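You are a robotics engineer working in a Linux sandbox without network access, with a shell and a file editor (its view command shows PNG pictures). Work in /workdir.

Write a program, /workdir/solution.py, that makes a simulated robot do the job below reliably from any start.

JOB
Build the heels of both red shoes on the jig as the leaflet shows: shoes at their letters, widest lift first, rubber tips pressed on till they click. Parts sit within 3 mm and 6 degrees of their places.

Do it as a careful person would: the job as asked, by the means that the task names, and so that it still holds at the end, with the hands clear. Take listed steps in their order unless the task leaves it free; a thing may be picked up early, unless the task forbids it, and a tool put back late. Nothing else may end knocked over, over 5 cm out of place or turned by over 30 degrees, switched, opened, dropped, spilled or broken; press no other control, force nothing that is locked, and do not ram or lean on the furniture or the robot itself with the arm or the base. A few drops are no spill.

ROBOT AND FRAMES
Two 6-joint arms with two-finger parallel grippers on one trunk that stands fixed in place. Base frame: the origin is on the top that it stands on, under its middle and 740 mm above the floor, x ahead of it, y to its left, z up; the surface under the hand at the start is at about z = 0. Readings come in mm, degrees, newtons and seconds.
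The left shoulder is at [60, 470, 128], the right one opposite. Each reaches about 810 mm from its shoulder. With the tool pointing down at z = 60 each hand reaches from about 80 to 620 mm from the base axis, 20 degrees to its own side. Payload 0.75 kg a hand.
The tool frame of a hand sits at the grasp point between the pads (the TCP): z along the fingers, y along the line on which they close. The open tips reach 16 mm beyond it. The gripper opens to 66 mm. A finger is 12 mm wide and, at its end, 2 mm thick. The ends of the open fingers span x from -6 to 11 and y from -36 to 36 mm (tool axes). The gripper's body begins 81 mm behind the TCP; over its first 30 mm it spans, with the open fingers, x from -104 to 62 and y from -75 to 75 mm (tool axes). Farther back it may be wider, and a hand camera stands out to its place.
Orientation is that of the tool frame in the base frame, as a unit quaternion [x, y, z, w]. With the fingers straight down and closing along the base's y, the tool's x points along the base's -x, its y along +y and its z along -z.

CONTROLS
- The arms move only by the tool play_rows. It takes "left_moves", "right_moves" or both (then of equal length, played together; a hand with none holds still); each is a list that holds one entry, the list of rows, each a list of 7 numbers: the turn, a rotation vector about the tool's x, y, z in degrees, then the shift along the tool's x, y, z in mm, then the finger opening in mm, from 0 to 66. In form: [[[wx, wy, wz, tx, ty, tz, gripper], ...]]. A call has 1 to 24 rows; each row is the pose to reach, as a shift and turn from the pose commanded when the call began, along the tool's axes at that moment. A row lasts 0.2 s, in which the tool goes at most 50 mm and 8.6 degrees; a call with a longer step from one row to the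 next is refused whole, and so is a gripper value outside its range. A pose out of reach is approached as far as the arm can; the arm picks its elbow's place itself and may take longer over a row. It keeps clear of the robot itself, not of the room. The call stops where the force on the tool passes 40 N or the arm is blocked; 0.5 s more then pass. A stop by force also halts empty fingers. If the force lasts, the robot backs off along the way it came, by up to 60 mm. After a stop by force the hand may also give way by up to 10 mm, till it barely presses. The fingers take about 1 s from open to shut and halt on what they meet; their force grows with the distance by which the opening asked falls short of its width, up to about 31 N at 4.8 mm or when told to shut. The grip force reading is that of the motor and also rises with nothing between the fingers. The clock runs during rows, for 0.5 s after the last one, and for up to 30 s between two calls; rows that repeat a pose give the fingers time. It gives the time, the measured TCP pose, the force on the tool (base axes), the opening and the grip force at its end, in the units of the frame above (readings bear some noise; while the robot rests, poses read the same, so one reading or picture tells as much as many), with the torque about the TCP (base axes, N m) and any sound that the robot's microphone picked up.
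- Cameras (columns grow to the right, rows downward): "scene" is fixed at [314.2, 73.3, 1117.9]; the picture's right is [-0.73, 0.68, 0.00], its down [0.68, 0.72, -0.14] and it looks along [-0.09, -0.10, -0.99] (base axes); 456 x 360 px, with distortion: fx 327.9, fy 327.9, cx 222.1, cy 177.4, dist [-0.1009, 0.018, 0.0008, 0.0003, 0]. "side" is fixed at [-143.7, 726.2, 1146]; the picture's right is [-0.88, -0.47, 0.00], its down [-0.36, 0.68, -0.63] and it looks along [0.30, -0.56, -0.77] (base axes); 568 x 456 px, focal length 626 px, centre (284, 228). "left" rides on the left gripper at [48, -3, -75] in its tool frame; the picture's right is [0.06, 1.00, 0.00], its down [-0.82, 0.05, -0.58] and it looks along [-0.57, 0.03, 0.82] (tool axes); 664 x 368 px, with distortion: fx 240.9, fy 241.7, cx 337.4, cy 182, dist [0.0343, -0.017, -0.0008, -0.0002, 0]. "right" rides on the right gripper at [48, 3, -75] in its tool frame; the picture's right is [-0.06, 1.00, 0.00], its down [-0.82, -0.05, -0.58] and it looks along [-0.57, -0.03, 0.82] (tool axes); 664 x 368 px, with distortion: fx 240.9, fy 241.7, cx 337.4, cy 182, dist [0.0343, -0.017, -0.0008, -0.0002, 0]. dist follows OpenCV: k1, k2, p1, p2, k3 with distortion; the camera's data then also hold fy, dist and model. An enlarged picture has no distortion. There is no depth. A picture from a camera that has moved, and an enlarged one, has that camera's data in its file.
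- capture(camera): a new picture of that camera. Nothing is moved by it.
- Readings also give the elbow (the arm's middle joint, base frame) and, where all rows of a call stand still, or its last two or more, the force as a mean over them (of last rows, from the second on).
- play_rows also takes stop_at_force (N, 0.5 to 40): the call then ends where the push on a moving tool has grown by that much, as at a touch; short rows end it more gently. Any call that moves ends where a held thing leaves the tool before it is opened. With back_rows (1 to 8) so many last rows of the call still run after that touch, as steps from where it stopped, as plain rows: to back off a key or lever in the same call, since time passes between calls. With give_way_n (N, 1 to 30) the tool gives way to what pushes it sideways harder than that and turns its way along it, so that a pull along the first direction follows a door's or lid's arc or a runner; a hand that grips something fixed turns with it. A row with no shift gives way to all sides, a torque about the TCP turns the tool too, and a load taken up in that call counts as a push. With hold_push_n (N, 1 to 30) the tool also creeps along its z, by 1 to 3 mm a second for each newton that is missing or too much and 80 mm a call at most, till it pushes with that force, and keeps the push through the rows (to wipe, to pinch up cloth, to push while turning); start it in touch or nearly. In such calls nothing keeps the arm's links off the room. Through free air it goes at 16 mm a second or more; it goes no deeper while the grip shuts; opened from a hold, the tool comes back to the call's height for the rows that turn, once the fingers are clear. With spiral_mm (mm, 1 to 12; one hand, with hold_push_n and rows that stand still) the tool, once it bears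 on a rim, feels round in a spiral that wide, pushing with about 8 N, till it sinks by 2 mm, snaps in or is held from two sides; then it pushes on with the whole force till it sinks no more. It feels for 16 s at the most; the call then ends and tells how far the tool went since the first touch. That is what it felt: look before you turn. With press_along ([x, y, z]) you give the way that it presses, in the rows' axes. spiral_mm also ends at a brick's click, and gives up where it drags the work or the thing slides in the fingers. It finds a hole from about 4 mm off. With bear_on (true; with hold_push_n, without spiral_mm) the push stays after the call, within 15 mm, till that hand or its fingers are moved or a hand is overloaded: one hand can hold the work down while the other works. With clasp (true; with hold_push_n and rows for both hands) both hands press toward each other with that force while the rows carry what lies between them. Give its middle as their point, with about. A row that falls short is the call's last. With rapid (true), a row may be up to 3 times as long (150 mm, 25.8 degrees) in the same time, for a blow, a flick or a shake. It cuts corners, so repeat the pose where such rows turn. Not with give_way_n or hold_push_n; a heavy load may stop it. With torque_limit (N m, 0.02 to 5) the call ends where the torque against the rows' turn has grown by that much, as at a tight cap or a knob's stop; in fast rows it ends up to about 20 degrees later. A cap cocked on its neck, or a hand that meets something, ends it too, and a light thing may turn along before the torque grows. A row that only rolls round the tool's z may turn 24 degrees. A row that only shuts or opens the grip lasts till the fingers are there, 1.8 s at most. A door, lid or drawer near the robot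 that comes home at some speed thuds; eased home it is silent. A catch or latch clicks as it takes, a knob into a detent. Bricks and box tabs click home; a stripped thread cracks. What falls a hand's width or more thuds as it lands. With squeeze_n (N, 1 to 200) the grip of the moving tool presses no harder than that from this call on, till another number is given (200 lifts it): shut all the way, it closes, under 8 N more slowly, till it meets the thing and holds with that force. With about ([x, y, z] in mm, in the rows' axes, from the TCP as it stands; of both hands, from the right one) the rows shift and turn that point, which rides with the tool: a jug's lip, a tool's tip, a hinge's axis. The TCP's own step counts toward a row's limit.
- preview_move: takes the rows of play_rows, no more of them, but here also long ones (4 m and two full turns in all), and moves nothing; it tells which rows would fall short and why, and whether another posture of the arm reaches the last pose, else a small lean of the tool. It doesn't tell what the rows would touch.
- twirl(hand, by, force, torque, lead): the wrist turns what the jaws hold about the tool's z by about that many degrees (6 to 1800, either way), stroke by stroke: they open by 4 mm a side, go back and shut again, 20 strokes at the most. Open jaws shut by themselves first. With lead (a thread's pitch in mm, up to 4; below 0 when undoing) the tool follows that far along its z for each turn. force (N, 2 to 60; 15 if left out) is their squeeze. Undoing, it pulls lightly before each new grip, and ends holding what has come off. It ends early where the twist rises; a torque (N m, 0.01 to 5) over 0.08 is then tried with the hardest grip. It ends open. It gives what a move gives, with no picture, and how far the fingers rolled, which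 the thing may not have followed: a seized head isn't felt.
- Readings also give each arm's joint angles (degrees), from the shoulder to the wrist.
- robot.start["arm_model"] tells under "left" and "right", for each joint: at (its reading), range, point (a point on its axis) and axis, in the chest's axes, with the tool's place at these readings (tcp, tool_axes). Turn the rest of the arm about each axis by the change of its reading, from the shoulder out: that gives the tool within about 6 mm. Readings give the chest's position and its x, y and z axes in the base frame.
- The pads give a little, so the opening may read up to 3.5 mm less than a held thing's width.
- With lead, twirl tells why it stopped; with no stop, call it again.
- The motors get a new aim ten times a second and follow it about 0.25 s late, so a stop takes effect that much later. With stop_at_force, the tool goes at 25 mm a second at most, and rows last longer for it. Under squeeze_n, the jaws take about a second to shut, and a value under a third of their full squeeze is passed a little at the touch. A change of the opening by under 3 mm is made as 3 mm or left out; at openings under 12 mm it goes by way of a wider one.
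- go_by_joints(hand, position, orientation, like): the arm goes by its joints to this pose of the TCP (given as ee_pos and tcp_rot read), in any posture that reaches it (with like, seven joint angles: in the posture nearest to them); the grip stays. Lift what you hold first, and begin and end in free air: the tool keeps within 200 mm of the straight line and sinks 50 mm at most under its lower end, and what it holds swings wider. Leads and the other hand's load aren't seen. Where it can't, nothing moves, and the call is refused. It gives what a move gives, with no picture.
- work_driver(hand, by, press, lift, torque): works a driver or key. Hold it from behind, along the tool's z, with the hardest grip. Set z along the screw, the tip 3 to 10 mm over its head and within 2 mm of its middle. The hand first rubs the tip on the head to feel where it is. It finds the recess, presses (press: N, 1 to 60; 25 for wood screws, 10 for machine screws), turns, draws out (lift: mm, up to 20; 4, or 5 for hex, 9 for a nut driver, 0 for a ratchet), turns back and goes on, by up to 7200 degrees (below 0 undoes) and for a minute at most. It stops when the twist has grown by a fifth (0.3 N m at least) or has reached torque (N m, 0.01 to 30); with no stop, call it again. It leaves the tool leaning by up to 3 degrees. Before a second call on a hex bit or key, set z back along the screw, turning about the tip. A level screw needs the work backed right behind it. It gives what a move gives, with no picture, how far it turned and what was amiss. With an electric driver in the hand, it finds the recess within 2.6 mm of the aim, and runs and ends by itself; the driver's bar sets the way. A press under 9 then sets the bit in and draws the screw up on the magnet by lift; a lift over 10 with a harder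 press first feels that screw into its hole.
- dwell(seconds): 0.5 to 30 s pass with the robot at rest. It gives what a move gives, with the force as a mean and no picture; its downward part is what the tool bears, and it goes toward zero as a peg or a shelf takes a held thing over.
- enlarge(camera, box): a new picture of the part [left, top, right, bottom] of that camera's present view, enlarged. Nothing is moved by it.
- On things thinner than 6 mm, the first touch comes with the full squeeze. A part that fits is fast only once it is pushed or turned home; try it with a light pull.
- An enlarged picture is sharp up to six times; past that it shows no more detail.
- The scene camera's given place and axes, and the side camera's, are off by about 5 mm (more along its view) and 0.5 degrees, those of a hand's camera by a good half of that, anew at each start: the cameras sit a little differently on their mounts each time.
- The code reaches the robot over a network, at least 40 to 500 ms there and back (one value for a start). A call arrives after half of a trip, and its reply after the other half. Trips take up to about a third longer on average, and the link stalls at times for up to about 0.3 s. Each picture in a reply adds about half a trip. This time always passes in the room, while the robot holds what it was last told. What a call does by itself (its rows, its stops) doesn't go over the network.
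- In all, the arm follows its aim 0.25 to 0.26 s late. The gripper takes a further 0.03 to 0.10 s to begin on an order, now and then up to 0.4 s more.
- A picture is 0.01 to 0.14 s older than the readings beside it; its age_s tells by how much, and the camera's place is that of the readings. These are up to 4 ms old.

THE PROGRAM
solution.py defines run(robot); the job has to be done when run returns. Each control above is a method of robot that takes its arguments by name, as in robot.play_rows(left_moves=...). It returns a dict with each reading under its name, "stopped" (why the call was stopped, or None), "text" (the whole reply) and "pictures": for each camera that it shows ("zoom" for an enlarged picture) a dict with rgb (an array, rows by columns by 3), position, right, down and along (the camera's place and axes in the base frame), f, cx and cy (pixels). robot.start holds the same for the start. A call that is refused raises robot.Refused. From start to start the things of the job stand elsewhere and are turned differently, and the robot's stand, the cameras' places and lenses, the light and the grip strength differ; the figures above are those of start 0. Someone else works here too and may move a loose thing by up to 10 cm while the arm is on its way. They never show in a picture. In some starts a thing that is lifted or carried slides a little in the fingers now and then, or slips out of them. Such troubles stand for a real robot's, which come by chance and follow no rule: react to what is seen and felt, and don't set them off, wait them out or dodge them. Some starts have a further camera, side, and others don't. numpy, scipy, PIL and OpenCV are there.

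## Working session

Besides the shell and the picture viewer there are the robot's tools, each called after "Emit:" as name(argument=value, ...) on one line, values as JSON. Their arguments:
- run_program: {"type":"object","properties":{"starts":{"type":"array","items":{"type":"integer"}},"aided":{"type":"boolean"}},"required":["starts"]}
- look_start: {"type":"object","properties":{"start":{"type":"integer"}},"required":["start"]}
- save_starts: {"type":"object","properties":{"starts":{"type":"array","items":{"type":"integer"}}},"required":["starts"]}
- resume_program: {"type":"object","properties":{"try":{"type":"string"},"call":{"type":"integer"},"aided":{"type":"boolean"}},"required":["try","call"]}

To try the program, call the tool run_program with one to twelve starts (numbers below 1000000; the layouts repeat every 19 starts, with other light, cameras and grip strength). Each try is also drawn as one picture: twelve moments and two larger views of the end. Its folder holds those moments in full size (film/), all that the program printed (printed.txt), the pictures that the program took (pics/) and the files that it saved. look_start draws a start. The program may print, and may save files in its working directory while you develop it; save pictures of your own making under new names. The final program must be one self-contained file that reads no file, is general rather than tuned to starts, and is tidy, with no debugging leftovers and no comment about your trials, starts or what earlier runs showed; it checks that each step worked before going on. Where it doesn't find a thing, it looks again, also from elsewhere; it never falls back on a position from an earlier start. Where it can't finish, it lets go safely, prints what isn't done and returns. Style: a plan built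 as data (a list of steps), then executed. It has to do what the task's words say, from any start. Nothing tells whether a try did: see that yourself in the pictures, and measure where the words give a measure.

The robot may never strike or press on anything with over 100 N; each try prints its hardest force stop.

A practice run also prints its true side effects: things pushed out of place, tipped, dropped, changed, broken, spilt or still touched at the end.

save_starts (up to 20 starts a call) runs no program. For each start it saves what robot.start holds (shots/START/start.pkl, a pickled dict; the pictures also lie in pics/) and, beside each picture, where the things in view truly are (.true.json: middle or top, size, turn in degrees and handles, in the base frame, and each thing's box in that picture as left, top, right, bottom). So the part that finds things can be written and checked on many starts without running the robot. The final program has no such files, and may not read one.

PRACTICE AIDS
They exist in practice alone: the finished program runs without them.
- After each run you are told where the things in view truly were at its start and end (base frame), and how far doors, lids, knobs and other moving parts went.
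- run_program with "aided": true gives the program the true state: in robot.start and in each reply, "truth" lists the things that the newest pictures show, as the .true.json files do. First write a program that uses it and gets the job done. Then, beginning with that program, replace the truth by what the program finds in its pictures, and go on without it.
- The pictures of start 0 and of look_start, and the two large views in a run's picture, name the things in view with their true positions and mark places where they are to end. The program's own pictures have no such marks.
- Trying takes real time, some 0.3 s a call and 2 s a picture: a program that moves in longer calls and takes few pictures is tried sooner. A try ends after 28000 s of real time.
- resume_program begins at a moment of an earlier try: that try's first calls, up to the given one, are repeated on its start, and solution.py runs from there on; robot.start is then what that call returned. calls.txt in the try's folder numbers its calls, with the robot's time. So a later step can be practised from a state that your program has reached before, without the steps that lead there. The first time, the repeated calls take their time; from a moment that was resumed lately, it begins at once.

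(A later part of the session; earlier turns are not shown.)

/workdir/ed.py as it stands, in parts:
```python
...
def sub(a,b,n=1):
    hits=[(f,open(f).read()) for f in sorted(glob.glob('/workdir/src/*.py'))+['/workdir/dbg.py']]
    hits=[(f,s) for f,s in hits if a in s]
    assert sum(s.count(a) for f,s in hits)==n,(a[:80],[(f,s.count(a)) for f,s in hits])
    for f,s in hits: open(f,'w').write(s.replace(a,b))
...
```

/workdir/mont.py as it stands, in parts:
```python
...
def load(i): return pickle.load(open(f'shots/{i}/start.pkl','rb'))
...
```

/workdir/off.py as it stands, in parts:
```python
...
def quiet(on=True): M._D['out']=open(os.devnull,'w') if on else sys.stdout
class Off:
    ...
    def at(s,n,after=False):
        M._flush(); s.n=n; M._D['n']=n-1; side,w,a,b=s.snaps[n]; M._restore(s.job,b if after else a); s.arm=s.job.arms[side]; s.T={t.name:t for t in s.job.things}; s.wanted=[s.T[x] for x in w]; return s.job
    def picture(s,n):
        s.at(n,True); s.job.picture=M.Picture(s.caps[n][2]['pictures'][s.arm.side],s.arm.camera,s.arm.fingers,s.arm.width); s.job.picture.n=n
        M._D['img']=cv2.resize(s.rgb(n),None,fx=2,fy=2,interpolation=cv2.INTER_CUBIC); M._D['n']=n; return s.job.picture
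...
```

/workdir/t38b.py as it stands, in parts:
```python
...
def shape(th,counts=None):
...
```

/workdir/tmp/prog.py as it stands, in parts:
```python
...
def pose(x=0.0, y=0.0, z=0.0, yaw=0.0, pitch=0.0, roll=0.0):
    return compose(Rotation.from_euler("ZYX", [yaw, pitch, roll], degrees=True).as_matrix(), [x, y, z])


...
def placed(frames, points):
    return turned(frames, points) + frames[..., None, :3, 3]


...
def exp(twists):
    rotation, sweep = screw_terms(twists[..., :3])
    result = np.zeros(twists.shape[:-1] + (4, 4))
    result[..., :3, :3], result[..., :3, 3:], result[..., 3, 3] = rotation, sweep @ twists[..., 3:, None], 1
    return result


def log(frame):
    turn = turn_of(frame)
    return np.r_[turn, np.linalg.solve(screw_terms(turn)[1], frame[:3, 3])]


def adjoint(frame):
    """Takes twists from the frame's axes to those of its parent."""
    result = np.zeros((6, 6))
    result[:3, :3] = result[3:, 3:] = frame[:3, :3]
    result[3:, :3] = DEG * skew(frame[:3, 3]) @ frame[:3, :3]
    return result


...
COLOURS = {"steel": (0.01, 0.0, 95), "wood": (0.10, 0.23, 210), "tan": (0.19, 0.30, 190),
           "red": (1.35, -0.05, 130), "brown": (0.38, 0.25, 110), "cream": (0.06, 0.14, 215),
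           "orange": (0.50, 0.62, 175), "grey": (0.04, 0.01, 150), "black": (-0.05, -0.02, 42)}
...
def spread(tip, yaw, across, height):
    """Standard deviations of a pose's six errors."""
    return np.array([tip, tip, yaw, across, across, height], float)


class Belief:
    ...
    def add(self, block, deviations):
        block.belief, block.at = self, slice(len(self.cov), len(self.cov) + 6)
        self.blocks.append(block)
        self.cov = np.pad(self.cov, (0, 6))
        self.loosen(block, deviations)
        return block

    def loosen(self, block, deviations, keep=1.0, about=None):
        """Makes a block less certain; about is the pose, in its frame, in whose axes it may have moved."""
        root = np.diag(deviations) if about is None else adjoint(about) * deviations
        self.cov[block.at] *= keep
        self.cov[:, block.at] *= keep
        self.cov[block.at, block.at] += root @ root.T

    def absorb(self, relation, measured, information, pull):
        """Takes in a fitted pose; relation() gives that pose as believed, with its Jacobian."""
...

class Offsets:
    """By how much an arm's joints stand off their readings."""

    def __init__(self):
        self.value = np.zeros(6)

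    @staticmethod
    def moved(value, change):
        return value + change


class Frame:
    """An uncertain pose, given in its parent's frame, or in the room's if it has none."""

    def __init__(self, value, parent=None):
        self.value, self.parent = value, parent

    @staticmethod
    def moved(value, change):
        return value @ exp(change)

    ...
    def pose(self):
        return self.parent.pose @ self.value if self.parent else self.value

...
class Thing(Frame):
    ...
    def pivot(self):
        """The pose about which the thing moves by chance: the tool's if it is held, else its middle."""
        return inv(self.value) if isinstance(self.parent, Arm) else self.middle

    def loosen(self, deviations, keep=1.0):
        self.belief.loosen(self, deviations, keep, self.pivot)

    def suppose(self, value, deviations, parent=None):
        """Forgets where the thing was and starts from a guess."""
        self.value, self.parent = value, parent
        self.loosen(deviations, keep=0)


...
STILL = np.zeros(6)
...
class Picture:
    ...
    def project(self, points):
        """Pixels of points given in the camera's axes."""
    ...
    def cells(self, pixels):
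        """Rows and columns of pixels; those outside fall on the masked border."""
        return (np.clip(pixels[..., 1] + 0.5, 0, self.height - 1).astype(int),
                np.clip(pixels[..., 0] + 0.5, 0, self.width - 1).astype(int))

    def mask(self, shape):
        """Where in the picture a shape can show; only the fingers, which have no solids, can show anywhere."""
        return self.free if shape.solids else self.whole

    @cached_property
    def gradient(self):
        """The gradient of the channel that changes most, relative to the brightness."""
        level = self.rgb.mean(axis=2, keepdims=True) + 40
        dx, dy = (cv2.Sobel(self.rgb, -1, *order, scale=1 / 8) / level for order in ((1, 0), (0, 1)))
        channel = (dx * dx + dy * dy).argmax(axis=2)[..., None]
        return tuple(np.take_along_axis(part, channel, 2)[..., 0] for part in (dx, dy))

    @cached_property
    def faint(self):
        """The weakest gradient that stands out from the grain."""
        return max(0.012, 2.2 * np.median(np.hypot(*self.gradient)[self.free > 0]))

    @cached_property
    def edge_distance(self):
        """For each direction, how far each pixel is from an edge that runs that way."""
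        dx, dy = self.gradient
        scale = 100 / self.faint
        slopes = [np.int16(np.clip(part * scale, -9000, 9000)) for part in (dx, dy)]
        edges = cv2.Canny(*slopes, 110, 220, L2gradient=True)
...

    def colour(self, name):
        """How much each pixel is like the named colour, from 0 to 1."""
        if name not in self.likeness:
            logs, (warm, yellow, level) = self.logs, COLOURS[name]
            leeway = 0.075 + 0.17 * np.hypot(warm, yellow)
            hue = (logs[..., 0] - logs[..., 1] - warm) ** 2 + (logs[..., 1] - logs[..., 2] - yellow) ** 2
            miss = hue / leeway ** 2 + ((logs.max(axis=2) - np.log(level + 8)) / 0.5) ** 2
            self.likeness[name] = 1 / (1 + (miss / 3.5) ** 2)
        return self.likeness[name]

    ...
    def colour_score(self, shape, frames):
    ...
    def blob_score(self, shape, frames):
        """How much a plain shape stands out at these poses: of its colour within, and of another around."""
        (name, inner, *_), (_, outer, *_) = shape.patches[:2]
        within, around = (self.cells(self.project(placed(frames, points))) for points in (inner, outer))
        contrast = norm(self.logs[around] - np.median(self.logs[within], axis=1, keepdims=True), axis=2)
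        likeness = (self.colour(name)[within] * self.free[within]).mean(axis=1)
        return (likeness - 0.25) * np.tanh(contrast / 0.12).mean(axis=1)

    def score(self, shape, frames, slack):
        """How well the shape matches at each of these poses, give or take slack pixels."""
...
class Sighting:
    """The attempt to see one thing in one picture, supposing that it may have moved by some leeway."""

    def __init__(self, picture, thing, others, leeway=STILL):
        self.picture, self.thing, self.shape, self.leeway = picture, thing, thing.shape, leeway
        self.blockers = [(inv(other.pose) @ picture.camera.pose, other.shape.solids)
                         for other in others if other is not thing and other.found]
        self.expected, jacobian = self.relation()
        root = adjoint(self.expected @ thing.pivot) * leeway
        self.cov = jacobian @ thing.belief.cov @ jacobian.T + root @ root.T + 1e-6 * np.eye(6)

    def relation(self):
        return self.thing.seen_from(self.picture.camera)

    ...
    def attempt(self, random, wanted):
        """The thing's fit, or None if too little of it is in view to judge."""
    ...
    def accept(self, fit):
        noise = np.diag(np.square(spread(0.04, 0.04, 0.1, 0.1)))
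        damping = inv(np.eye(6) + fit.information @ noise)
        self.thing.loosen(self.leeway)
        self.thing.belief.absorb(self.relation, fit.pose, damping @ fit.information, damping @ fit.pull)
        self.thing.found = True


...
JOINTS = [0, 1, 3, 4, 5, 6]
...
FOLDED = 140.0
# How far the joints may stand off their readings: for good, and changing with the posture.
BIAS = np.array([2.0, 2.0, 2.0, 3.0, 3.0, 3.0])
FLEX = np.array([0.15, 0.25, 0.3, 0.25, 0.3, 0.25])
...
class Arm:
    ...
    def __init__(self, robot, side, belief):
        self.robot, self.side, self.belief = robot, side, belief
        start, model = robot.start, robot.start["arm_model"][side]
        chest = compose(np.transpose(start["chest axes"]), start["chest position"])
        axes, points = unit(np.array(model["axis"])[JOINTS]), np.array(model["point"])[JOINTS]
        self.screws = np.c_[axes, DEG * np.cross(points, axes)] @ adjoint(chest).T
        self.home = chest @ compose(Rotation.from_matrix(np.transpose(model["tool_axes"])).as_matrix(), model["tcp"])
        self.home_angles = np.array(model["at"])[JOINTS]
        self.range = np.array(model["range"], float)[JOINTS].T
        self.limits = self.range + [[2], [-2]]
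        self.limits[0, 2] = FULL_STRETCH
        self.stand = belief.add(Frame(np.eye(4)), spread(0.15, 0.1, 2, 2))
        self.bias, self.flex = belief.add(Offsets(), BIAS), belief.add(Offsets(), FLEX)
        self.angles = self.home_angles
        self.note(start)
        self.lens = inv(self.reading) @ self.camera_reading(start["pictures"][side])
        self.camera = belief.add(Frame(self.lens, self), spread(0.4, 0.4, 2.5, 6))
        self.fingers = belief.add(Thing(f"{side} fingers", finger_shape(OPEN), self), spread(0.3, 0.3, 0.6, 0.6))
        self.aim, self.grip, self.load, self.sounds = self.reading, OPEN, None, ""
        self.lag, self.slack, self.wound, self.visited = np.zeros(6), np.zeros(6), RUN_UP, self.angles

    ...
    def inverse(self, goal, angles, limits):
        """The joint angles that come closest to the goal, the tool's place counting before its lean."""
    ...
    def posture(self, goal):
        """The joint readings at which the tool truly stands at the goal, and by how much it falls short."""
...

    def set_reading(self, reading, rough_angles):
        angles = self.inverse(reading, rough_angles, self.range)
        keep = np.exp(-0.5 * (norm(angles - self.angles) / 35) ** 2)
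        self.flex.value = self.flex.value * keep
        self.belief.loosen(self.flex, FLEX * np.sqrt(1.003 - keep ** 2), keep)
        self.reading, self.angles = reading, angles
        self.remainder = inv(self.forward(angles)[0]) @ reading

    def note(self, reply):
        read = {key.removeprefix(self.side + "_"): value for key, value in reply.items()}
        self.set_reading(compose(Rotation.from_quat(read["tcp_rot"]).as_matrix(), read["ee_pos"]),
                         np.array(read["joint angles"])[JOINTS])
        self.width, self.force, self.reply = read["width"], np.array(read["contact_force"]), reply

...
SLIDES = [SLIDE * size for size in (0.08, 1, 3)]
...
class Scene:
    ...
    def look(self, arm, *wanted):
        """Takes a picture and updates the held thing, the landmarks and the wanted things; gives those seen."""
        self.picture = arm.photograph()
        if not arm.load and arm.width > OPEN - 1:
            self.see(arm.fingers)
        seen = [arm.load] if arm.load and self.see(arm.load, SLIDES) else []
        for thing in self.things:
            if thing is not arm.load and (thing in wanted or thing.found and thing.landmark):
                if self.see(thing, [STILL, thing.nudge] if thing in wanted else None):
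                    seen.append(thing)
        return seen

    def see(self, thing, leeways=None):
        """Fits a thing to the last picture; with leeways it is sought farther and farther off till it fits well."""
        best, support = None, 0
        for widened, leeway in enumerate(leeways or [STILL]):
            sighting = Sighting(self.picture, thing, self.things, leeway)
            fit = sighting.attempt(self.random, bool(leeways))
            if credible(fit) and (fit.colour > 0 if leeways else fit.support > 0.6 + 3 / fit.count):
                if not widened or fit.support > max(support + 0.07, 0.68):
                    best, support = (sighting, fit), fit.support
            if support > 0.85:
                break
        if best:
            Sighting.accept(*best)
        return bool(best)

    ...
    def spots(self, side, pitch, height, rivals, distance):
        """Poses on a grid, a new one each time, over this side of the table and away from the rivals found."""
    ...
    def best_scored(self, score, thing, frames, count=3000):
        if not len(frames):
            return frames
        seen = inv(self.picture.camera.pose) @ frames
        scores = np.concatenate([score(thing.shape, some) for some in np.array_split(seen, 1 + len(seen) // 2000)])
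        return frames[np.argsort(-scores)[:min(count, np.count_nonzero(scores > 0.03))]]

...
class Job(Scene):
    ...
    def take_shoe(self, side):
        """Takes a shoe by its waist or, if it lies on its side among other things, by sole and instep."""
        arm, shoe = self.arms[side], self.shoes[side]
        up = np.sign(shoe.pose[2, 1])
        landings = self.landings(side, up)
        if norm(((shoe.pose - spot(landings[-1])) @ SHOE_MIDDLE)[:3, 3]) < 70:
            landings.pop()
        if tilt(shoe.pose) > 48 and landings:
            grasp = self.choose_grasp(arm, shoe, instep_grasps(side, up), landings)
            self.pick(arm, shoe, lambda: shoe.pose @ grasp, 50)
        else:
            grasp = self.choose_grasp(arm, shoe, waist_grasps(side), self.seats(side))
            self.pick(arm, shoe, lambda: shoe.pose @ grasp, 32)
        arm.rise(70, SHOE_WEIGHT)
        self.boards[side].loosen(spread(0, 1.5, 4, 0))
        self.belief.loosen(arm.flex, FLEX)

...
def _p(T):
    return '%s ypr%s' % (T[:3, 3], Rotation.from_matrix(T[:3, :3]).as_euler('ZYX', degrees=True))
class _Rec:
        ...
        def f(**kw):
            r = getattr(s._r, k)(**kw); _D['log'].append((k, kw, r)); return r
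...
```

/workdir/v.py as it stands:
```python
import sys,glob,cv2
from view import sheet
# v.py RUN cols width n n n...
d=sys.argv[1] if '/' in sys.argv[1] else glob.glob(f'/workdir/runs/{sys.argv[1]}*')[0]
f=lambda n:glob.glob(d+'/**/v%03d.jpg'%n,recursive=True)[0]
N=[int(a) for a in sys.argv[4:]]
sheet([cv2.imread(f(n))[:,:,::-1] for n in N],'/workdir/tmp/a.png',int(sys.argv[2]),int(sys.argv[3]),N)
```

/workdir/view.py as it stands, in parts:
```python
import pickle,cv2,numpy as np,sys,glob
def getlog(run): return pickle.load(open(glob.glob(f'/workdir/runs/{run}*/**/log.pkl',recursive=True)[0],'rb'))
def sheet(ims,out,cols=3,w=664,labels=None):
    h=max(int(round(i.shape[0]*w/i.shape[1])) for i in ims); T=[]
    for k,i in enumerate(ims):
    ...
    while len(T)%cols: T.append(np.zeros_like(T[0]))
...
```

View /workdir/tmp/a.png

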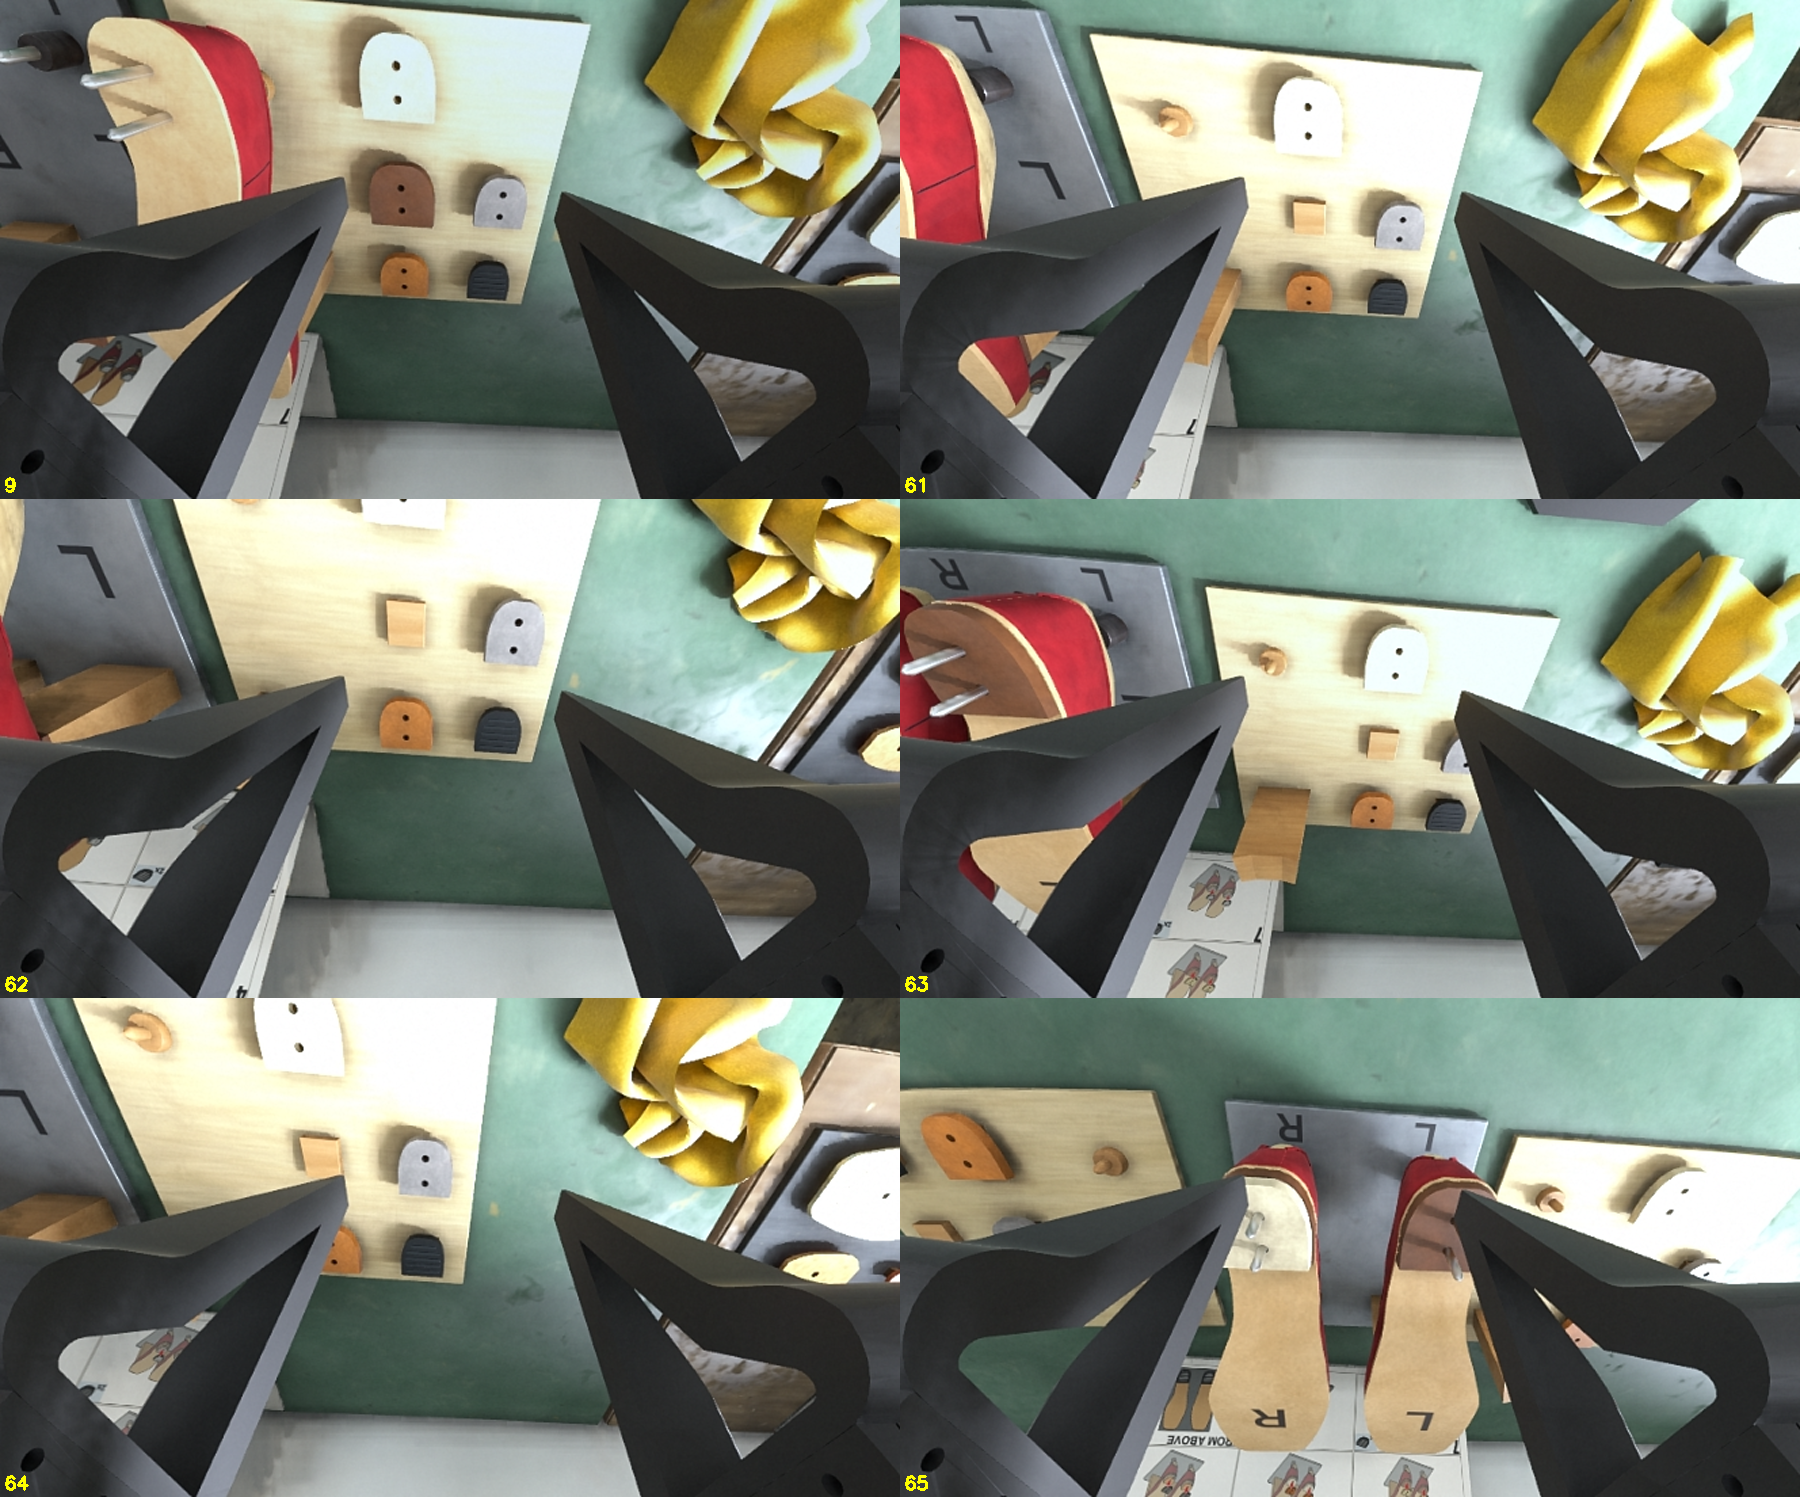

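```bash
cd /workdir && sed -n 175,241p src/b_shapes.py; cat t30.py; cat > t73.py <<'EOF'
import sys,off,numpy as np,cv2
M=off.M; off.quiet()
np.set_printoptions(precision=2,suppress=True,linewidth=220)
O=off.Off('036_start310')
O.at(131,True); t=O.T['left cream lift']; print(t.parent, t.found, M._p(t.pose))
for n in (127,128,129,130):
    O.at(n,True); print(n,t.found,getattr(t.parent,'name',t.parent),M._p(t.pose))
O.at(128,True); T=t.pose.copy()
for n in (9,61,63):
    P=O.picture(n); j=O.job
    fr=j.spots('left',6,12,[],25); seen=M.inv(P.camera.pose)@fr
    sc=P.blob_score(t.shape,seen); d=np.linalg.norm(fr[:,:2,3]-T[:2,3],axis=1); near=np.flatnonzero(d<7)
    print(n,'blob',sc[near],'rank',[(sc>s).sum() for s in sc[near]],'best',sc.max())
    s=M.inv(P.camera.pose)@T[None]
    print('  true score',P.score(t.shape,s,3.5),'colour',P.colour_score(t.shape,s))
    t.suppose(T,M.spread(1.5,10,4,6)); f=M.Sighting(P,t,j.things).attempt(j.random,True); print('  fit',f and (f.support,f.count,f.colour,f.surprise),'faint',P.faint)
    fr=j.best_scored(P.blob_score,t,fr,600); fr=np.concatenate([fr@M.pose(yaw=y) for y in range(0,360,24)])
    sc=P.score(t.shape,M.inv(P.camera.pose)@fr,3.5); d=np.linalg.norm(fr[:,:2,3]-T[:2,3],axis=1); o=np.argsort(-sc)
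    print('  top',[(round(sc[i],2),int(d[i])) for i in o[:12]],'best near',sc[d<8].max() if (d<8).any() else None, (sc>sc[d<8].max()).sum() if (d<8).any() else None)
EOF
timeout 300 python t73.py
```

```text
        shape.patch("red", (sole + depth * (topline - sole))[1::2], facing=sideways[1::2], weight=1.2)
    last = (topline + crest)[abs(sole[:, 0] - 38) < 52] / 2
    shape.patch("tan", last, facing=unit(last * [0, 1, 0]) - 1.5 * UP, weight=0.6)
    around = np.r_[sole[::3] + 12 * UP, crest[::3] * [1.08, 1, 1] - 8 * UP]
    shape.patch("red", around, facing=unit(around * [0, 1, 0]), weight=-1.6)
    return shape.finished()


def part_shape(name):
    shape = Shape(spacing=4, plain=True)
    colour, length, width, flare = PARTS[name]
    x, y = HALF_HEEL * [[length], [width]]
    top = outline(x, y, -y, TIP_BODY if name == TIP else LAYER)
    shape.prism(top, top * [flare, flare, 0])
    if name == TIP:
        for middle, half in RIBS.items():
            rib = outline([middle - 1.2, middle + 1.2], half, -half, TREAD)
            shape.paint(rib[[0, 3, 2, 1, 0]], 10, breadth=2.4)
    else:
        for hole in (-PIN_X, PIN_X):
            rim = circle(hole, 0, LAYER, 2.88, 10)
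            for start, end in zip(rim, np.roll(rim, 1, axis=0)):
                shape.edge(start, end, UP, -UP)
    shape.patch(colour, top * [0.75, 0.75, 1])
    shape.patch(colour, top * [1.35, 1.35, 0.5], weight=-0.5)
    if colour == "brown":
        shape.patch("tan", top * [0.75, 0.75, 1], weight=-1)
    return shape.finished()


def finger_lines(sign, opening):
    """The line along a finger that borders it in its camera's picture: outer side, tip, inner side."""
    line = np.array([[12.25, 11.56, -5], [8.2, 0.98, 17], [8.2, 0, 16.7], [-1.9, -0.1, 16.7], [-17.06, 4.1, -25]])
    return (line + [0, opening / 2, 0]) * [1, sign, 1]


def hand_points():
    """Points that fill the open gripper, from blocks given as (x, y, z) of two corners of each end."""
    blocks = [((-3, 33, 16), (9, 36, 16), (-34, 35, -50), (30, 64, -50)),
              ((-34, 35, -50), (30, 64, -50), (-30, 40, -73), (30, 64, -73)),
              ((-30, 0, -73), (30, 78, -73), (-30, 0, -98), (30, 78, -98)),
              ((40, 0, -72), (62, 15, -72), (40, 0, -90), (62, 15, -90)),
              ((-112, 0, -95), (-40, 25, -95), (-112, 0, -135), (-40, 25, -135)),
              ((-40, 0, -110), (40, 40, -110), (-45, 0, -240), (45, 45, -240))]
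    points = []
    for near, far, back_near, back_far in np.array(blocks, float):
        pitch = 8 - near[2] / 20
        for part in np.linspace(0, 1, int((near[2] - back_near[2]) / pitch) + 2):
            low, high = near + part * (back_near - near), far + part * (back_far - far)
            points += [(x, y, low[2]) for x in np.linspace(low[0], high[0], int((high[0] - low[0]) / pitch) + 2)
                       for y in np.linspace(low[1], high[1], int((high[1] - low[1]) / pitch) + 2)]
    return np.r_[points, np.multiply(points, [1, -1, 1])]


def finger_shape(opening):
    shape = Shape(spacing=2.5)
    for sign in (1, -1):
        line = finger_lines(sign, opening)
        for i in (0, 2, 3):
            shape.edge(line[i], line[i + 1], -UP, UP)
        for i, outward in ((0, [1.1, 0, 0.4]), (3, [0, -1.2 * sign, 0])):
            border = np.linspace(line[i], line[i + 1], 8)
            shape.patch("black", border - outward, -UP, 0.25)
            shape.patch("black", border + outward, -UP, -0.5)
    return shape.finished()


"hunts on the recorded survey pictures"
from off import *
import time
quiet(); np.set_printoptions(precision=1,suppress=True,linewidth=200)
for d in sorted(sum((glob.glob(f'/workdir/runs/{r}*') for r in sys.argv[1:]),[])):
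    O=Off(d[14:]); line=[]; t0=time.time()
    for side in ('left','right'):
        n=[n for n,(s,w,a,b) in O.snaps.items() if w==[side+' board'] and n<12][-1]
        O.picture(n); j=O.job; T=O.truth(n) or []
        for k in M.PARTS: j.parts[side,k].found=False
        for k in M.PARTS:
            p=j.parts[side,k]; sup=[]
            acc=M.Sighting.accept
            M.Sighting.accept=lambda s,f:(sup.append(f.support),acc(s,f)); ok=j.hunt_part(side,p,1.5); M.Sighting.accept=acc
            c=p.pose[:3,3]+[0,0,4]; e=min([np.linalg.norm(c-t['centre']) for t in T if k.split()[0] in t['name']] or [0])
            line.append('%.2f'%sup[0]+'(%.0f!)'%e*int(e>16) if ok else 'MISS-'+k[:5])
    print(d[14:],*line,'%.0fs'%(time.time()-t0),flush=True)
<prog.Arm object at 0x7f35fdd3da90> True [267.6  342.91  51.7 ] ypr[-1.08  0.    0.11]
127 True None [264.77 341.94  17.88] ypr[-0.78 -0.92  0.73]
128 True None [266.56 341.55  17.11] ypr[-0.76 -0.74  0.4 ]
129 True None [266.59 341.64  17.18] ypr[-0.78 -0.11  0.16]
130 True None [266.66 341.74  17.09] ypr[-0.76 -0.09  0.33]
9 blob [0.21 0.16 0.26 0.22] rank [np.int64(1071), np.int64(1238), np.int64(895), np.int64(1017)] best 0.722832488639646
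  true score [0.24] colour [-0.1]
  fit (np.float64(0.9402985074626866), 67, np.float64(-0.13531346425693458), np.float64(0.7491953835063103)) faint 0.025061153
  top [(np.float64(0.46), 153), (np.float64(0.45), 177), (np.float64(0.44), 153), (np.float64(0.41), 159), (np.float64(0.41), 159), (np.float64(0.41), 171), (np.float64(0.41), 147), (np.float64(0.4), 153), (np.float64(0.4), 153), (np.float64(0.39), 153), (np.float64(0.39), 153), (np.float64(0.39), 153)] best near None None
61 blob [0.33 0.23 0.38 0.29] rank [np.int64(743), np.int64(1076), np.int64(600), np.int64(861)] best 0.6592968682735102
  true score [0.55] colour [0.05]
  fit (np.float64(0.8955223880597015), 67, np.float64(0.06967727027927054), np.float64(0.3601250754841465)) faint 0.026333626
  top [(np.float64(0.42), 124), (np.float64(0.4), 133), (np.float64(0.39), 129), (np.float64(0.38), 119), (np.float64(0.37), 118), (np.float64(0.37), 116), (np.float64(0.37), 120), (np.float64(0.36), 125), (np.float64(0.36), 124), (np.float64(0.35), 124), (np.float64(0.34), 156), (np.float64(0.34), 164)] best near 0.19190193881563877 596
63 blob [0.33 0.21 0.33 0.23] rank [np.int64(838), np.int64(1088), np.int64(829), np.int64(1045)] best 0.65943063360614
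  true score [0.42] colour [-0.03]
  fit (np.float64(0.8108108108108109), 74, np.float64(-0.013123510037232305), np.float64(1.0661316662696076)) faint 0.025611416
  top [(np.float64(0.48), 119), (np.float64(0.48), 125), (np.float64(0.42), 119), (np.float64(0.42), 120), (np.float64(0.42), 125), (np.float64(0.41), 119), (np.float64(0.4), 120), (np.float64(0.38), 125), (np.float64(0.37), 126), (np.float64(0.37), 119), (np.float64(0.36), 126), (np.float64(0.36), 176)] best near None None
```

```bash
cd /workdir && cat > t74.py <<'EOF'
import sys,off,numpy as np,cv2
M=off.M; off.quiet()
np.set_printoptions(precision=2,suppress=True,linewidth=220)
O=off.Off('036_start310')
O.at(128,True); t=O.T['left cream lift']; T=t.pose.copy()
for n in (9,61,63,127,128,129,130):
    P=O.picture(n); s=M.inv(P.camera.pose)@T
    c=P.cells(P.project(M.placed(s,t.shape.patches[0][1]))); o=P.cells(P.project(M.placed(s,t.shape.patches[1][1])))
    print(n,'in',np.median(P.rgb[c],axis=0),P.rgb[c].std(axis=0),'max',np.percentile(P.rgb.reshape(-1,3),99.8,axis=0),'out',P.rgb[o][::3].round().astype(int).tolist())
EOF
timeout 300 python t74.py; python v.py 036_start310 2 900 127 128 129 130
```

```text
9 in [220.7  240.22 236.94] [0.62 1.2  5.65] max [224.7  240.88 246.49] out [[142, 128, 98], [137, 119, 89], [217, 216, 185], [220, 231, 206], [221, 231, 203]]
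61 in [254.78 254.81 254.7 ] [0.39 0.34 0.28] max [255. 255. 255.] out [[252, 250, 218], [165, 148, 111], [255, 254, 233], [255, 255, 240], [254, 255, 248]]
63 in [243.65 254.78 254.83] [0.57 0.31 0.71] max [247.09 255.   254.99] out [[175, 164, 131], [143, 128, 96], [244, 254, 225], [243, 255, 239], [243, 255, 240]]
127 in [254.73 254.79 254.75] [0.28 0.25 0.32] max [255. 255. 255.] out [[176, 161, 126], [174, 158, 119], [255, 255, 245], [254, 255, 245], [255, 255, 238]]
128 in [237.06 244.96 226.69] [ 3.74  8.03 12.33] max [239.85 254.77 246.12] out [[222, 213, 177], [116, 103, 77], [223, 215, 179], [233, 231, 197], [234, 232, 198]]
129 in [212.11 205.94 182.11] [34.19 37.23 42.2 ] max [255.   255.   254.94] out [[239, 229, 189], [121, 108, 82], [240, 231, 194], [251, 247, 210], [254, 252, 214]]
130 in [197.31 191.15 168.87] [35.27 36.54 35.34] max [255.   255.   254.93] out [[227, 214, 177], [120, 106, 80], [237, 229, 192], [247, 241, 206], [249, 243, 205]]
```

View /workdir/tmp/a.png

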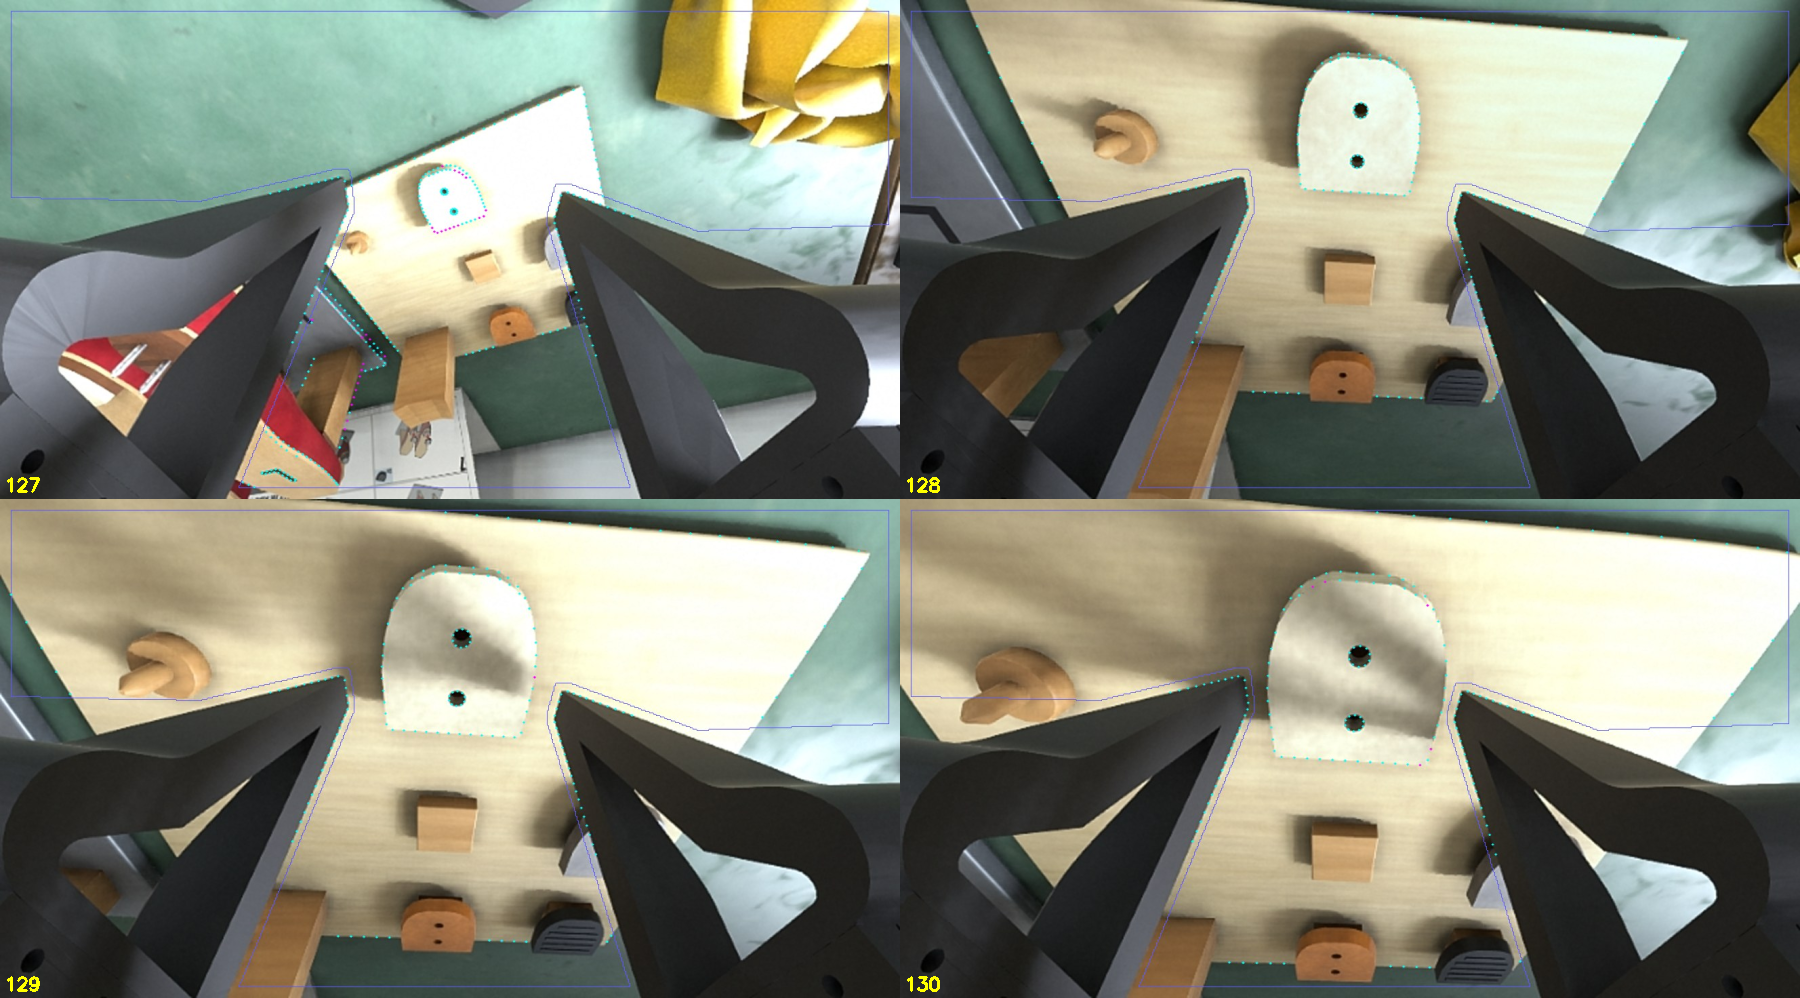

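```bash
cd /workdir && cat ed.py && cat both.sh && ls runs | awk -F_ '{print $1}' | uniq -c | tr '\n' ' ' && df -h /workdir | tail -1 && python - <<'EOF'
from ed import *
sub('''    def colour(self, name):
        """How much each pixel is like the named colour, from 0 to 1."""
        if name not in self.likeness:
            logs, (warm, yellow, level) = self.logs, COLOURS[name]
''','''    @cached_property
    def burnt(self):
        """Which channels of each pixel are as bright as the camera can show, and so may be brighter still."""
        return self.logs > np.maximum(np.percentile(self.logs, 99.8, axis=(0, 1)), np.log(225)) - 0.04

    def colour(self, name):
        """How much each pixel is like the named colour, from 0 to 1."""
        if name not in self.likeness:
            warm, yellow, level = COLOURS[name]
            own = np.float32([warm + yellow, yellow, 0])
            logs = np.where(self.burnt, (self.logs - own).max(axis=2, keepdims=True) + own, self.logs)
''')
EOF
timeout 300 python t73.py
```

```text
import glob
def sub(a,b,n=1):
    hits=[(f,open(f).read()) for f in sorted(glob.glob('/workdir/src/*.py'))+['/workdir/dbg.py']]
    hits=[(f,s) for f,s in hits if a in s]
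    assert sum(s.count(a) for f,s in hits)==n,(a[:80],[(f,s.count(a)) for f,s in hits])
    for f,s in hits: open(f,'w').write(s.replace(a,b))
def swap(start,end,b):
    "replace from start marker up to (not including) end marker"
    hits=[(f,open(f).read()) for f in sorted(glob.glob('/workdir/src/*.py'))]
    hits=[(f,s) for f,s in hits if start in s]; assert len(hits)==1 and hits[0][1].count(start)==1,start
    f,s=hits[0]; i=s.index(start); j=s.index(end,i+len(start)) if end else len(s); open(f,'w').write(s[:i]+b+s[j:])
#!/bin/bash
export OMP_NUM_THREADS=1 OPENBLAS_NUM_THREADS=1
python $1 0 > tmp/o0.txt 2>&1 & python $1 1 > tmp/o1.txt 2>&1; wait; cat tmp/o0.txt tmp/o1.txt
      1 002       1 003       1 004       1 005       1 006       1 007       1 008       1 009       1 010       1 012       3 013       1 014       2 015       2 016       6 017       8 018       6 019       1 020       8 021      10 022      12 023       4 024       6 025       6 026       4 027       6 028      10 029      12 030       4 031       4 032      12 033       2 034       4 035      12 036 /dev/vda        252G   25G   57G  31% /
<prog.Arm object at 0x7fdae94ada90> True [267.6  342.91  51.7 ] ypr[-1.08  0.    0.11]
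127 True None [264.77 341.94  17.88] ypr[-0.78 -0.92  0.73]
128 True None [266.56 341.55  17.11] ypr[-0.76 -0.74  0.4 ]
129 True None [266.59 341.64  17.18] ypr[-0.78 -0.11  0.16]
130 True None [266.66 341.74  17.09] ypr[-0.76 -0.09  0.33]
9 blob [0.68 0.65 0.72 0.67] rank [np.int64(3), np.int64(20), np.int64(0), np.int64(7)] best 0.7249199602278836
  true score [0.53] colour [0.38]
  fit (np.float64(0.9402985074626866), 67, np.float64(0.35023351018367554), np.float64(0.7531944287720931)) faint 0.025061153
  top [(np.float64(0.63), 5), (np.float64(0.52), 5), (np.float64(0.46), 153), (np.float64(0.46), 5), (np.float64(0.45), 177), (np.float64(0.44), 153), (np.float64(0.44), 5), (np.float64(0.41), 159), (np.float64(0.41), 159), (np.float64(0.41), 171), (np.float64(0.41), 147), (np.float64(0.4), 153)] best near 0.6306358192839085 0
61 blob [0.52 0.39 0.62 0.48] rank [np.int64(205), np.int64(674), np.int64(35), np.int64(325)] best 0.688814773911437
  true score [0.7] colour [0.31]
  fit (np.float64(0.8955223880597015), 67, np.float64(0.31830789631132134), np.float64(0.36537894518008207)) faint 0.026333626
  top [(np.float64(0.54), 6), (np.float64(0.44), 5), (np.float64(0.42), 2), (np.float64(0.4), 133), (np.float64(0.4), 129), (np.float64(0.39), 19), (np.float64(0.38), 119), (np.float64(0.38), 19), (np.float64(0.38), 2), (np.float64(0.37), 118), (np.float64(0.37), 120), (np.float64(0.37), 6)] best near 0.5429740941135119 0
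63 blob [0.47 0.48 0.58 0.53] rank [np.int64(514), np.int64(447), np.int64(85), np.int64(189)] best 0.7212217084048204
  true score [0.63] colour [0.33]
  fit (np.float64(0.8108108108108109), 74, np.float64(0.3349614293754556), np.float64(1.0480353346802929)) faint 0.025611416
  top [(np.float64(0.68), 3), (np.float64(0.5), 4), (np.float64(0.49), 119), (np.float64(0.49), 125), (np.float64(0.44), 119), (np.float64(0.44), 4), (np.float64(0.44), 3), (np.float64(0.43), 119), (np.float64(0.43), 120), (np.float64(0.43), 125), (np.float64(0.41), 3), (np.float64(0.41), 120)] best near 0.6810909769225252 0
```

```bash
cd /workdir && python - <<'EOF'
from ed import *
# joints give with the load
sub('''    def set_reading(self, reading, rough_angles):
        angles = self.inverse(reading, rough_angles, self.range)
        keep = np.exp(-0.5 * (norm(angles - self.angles) / 35) ** 2)
''','''    def set_reading(self, reading, rough_angles, strain=0.0):
        """Takes a new reading; the joints' flex changes with their angles, and with the force by strain."""
        angles = self.inverse(reading, rough_angles, self.range)
        keep = np.exp(-0.5 * ((norm(angles - self.angles) / 35) ** 2 + (strain / 12) ** 2))
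''')
sub('''                         np.array(read["joint angles"])[JOINTS])
''','''                         np.array(read["joint angles"])[JOINTS], norm(read["contact_force"] - self.force))
''')
sub('''        self.angles = self.home_angles
        self.note(start)''','''        self.angles, self.force = self.home_angles, np.zeros(3)
        self.note(start)''')
sub('''# How far the joints may stand off their readings: for good, and changing with the posture.''',
    '''# How far the joints may stand off their readings: for good, and changing with posture and load.''')
# leeways name the block that may have moved
sub('''    def loosen(self, block, deviations, keep=1.0, about=None):
        """Makes a block less certain; about is the pose, in its frame, in whose axes it may have moved."""
        root = np.diag(deviations) if about is None else adjoint(about) * deviations
        self.cov[block.at] *= keep
        self.cov[:, block.at] *= keep
        self.cov[block.at, block.at] += root @ root.T

''','')
sub('''        self.loosen(block, deviations)
        return block
''','''        block.loosen(deviations)
        return block
''')
sub('''class Offsets:
    """By how much''','''class Block:
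    """Six numbers of the belief; pivot is the pose in whose axes they change by chance."""

    pivot = np.eye(4)

    def loosen(self, deviations, keep=1.0):
        """Makes them less certain, keeping so much of their old error."""
        root, cov = adjoint(self.pivot) * deviations, self.belief.cov
        cov[self.at] *= keep
        cov[:, self.at] *= keep
        cov[self.at, self.at] += root @ root.T


class Offsets(Block):
    """By how much''')
sub('class Frame:','class Frame(Block):')
sub('''        """The pose about which the thing moves by chance: the tool's if it is held, else its middle."""
''','''        """A thing turns about the tool if it is held, else about its middle."""
''')
sub('''    def loosen(self, deviations, keep=1.0):
        self.belief.loosen(self, deviations, keep, self.pivot)

''','')
sub('self.belief.loosen(self.flex, FLEX * np.sqrt(1.003 - keep ** 2), keep)','self.flex.loosen(FLEX * np.sqrt(1.003 - keep ** 2), keep)')
sub('self.belief.loosen(arm.flex, FLEX)','arm.flex.loosen(FLEX)',2)
sub('''    """The attempt to see one thing in one picture, supposing that it may have moved by some leeway."""

    def __init__(self, picture, thing, others, leeway=STILL):
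        self.picture, self.thing, self.shape, self.leeway = picture, thing, thing.shape, leeway
''','''    """The attempt to see one thing in one picture, supposing that it or another block has moved by some leeway."""

    def __init__(self, picture, thing, others, moved=None, leeway=STILL):
        self.picture, self.thing, self.shape = picture, thing, thing.shape
        self.moved, self.leeway = moved or thing, leeway
''')
sub('root = adjoint(self.expected @ thing.pivot) * leeway','root = jacobian[:, self.moved.at] @ adjoint(self.moved.pivot) * leeway')
sub('self.thing.loosen(self.leeway)','self.moved.loosen(self.leeway)')
sub('''self.see(arm.load, SLIDES) else []''','''self.see(arm.load, [(arm.load, slide) for slide in SLIDES]) else []''')
sub('''                if self.see(thing, [STILL, thing.nudge] if thing in wanted else None):
''','''                if self.see(thing, thing.leeways(arm) if thing in wanted else None):
''')
sub('''        for widened, leeway in enumerate(leeways or [STILL]):
            sighting = Sighting(self.picture, thing, self.things, leeway)
''','''        for widened, (moved, leeway) in enumerate(leeways or [(thing, STILL)]):
            sighting = Sighting(self.picture, thing, self.things, moved, leeway)
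''')
EOF
grep -n "belief.loosen\|\.see(\|Sighting(" src/*.py dbg.py
```

```text
src/f_job.py:74:            self.see(arm.fingers)
src/f_job.py:75:        seen = [arm.load] if arm.load and self.see(arm.load, [(arm.load, slide) for slide in SLIDES]) else []
src/f_job.py:78:                if self.see(thing, thing.leeways(arm) if thing in wanted else None):
src/f_job.py:86:            sighting = Sighting(self.picture, thing, self.things, moved, leeway)
src/f_job.py:157:            trials.append((Sighting(picture, thing, self.things).attempt(self.random, True), seed))
src/f_job.py:163:            Sighting(picture, thing, self.things).accept(fit)
src/f_job.py:228:            sighting = Sighting(arm.photograph(), arm.fingers, [])
src/f_job.py:556:            part.found = self.see(part, [STILL, NUDGE])
```

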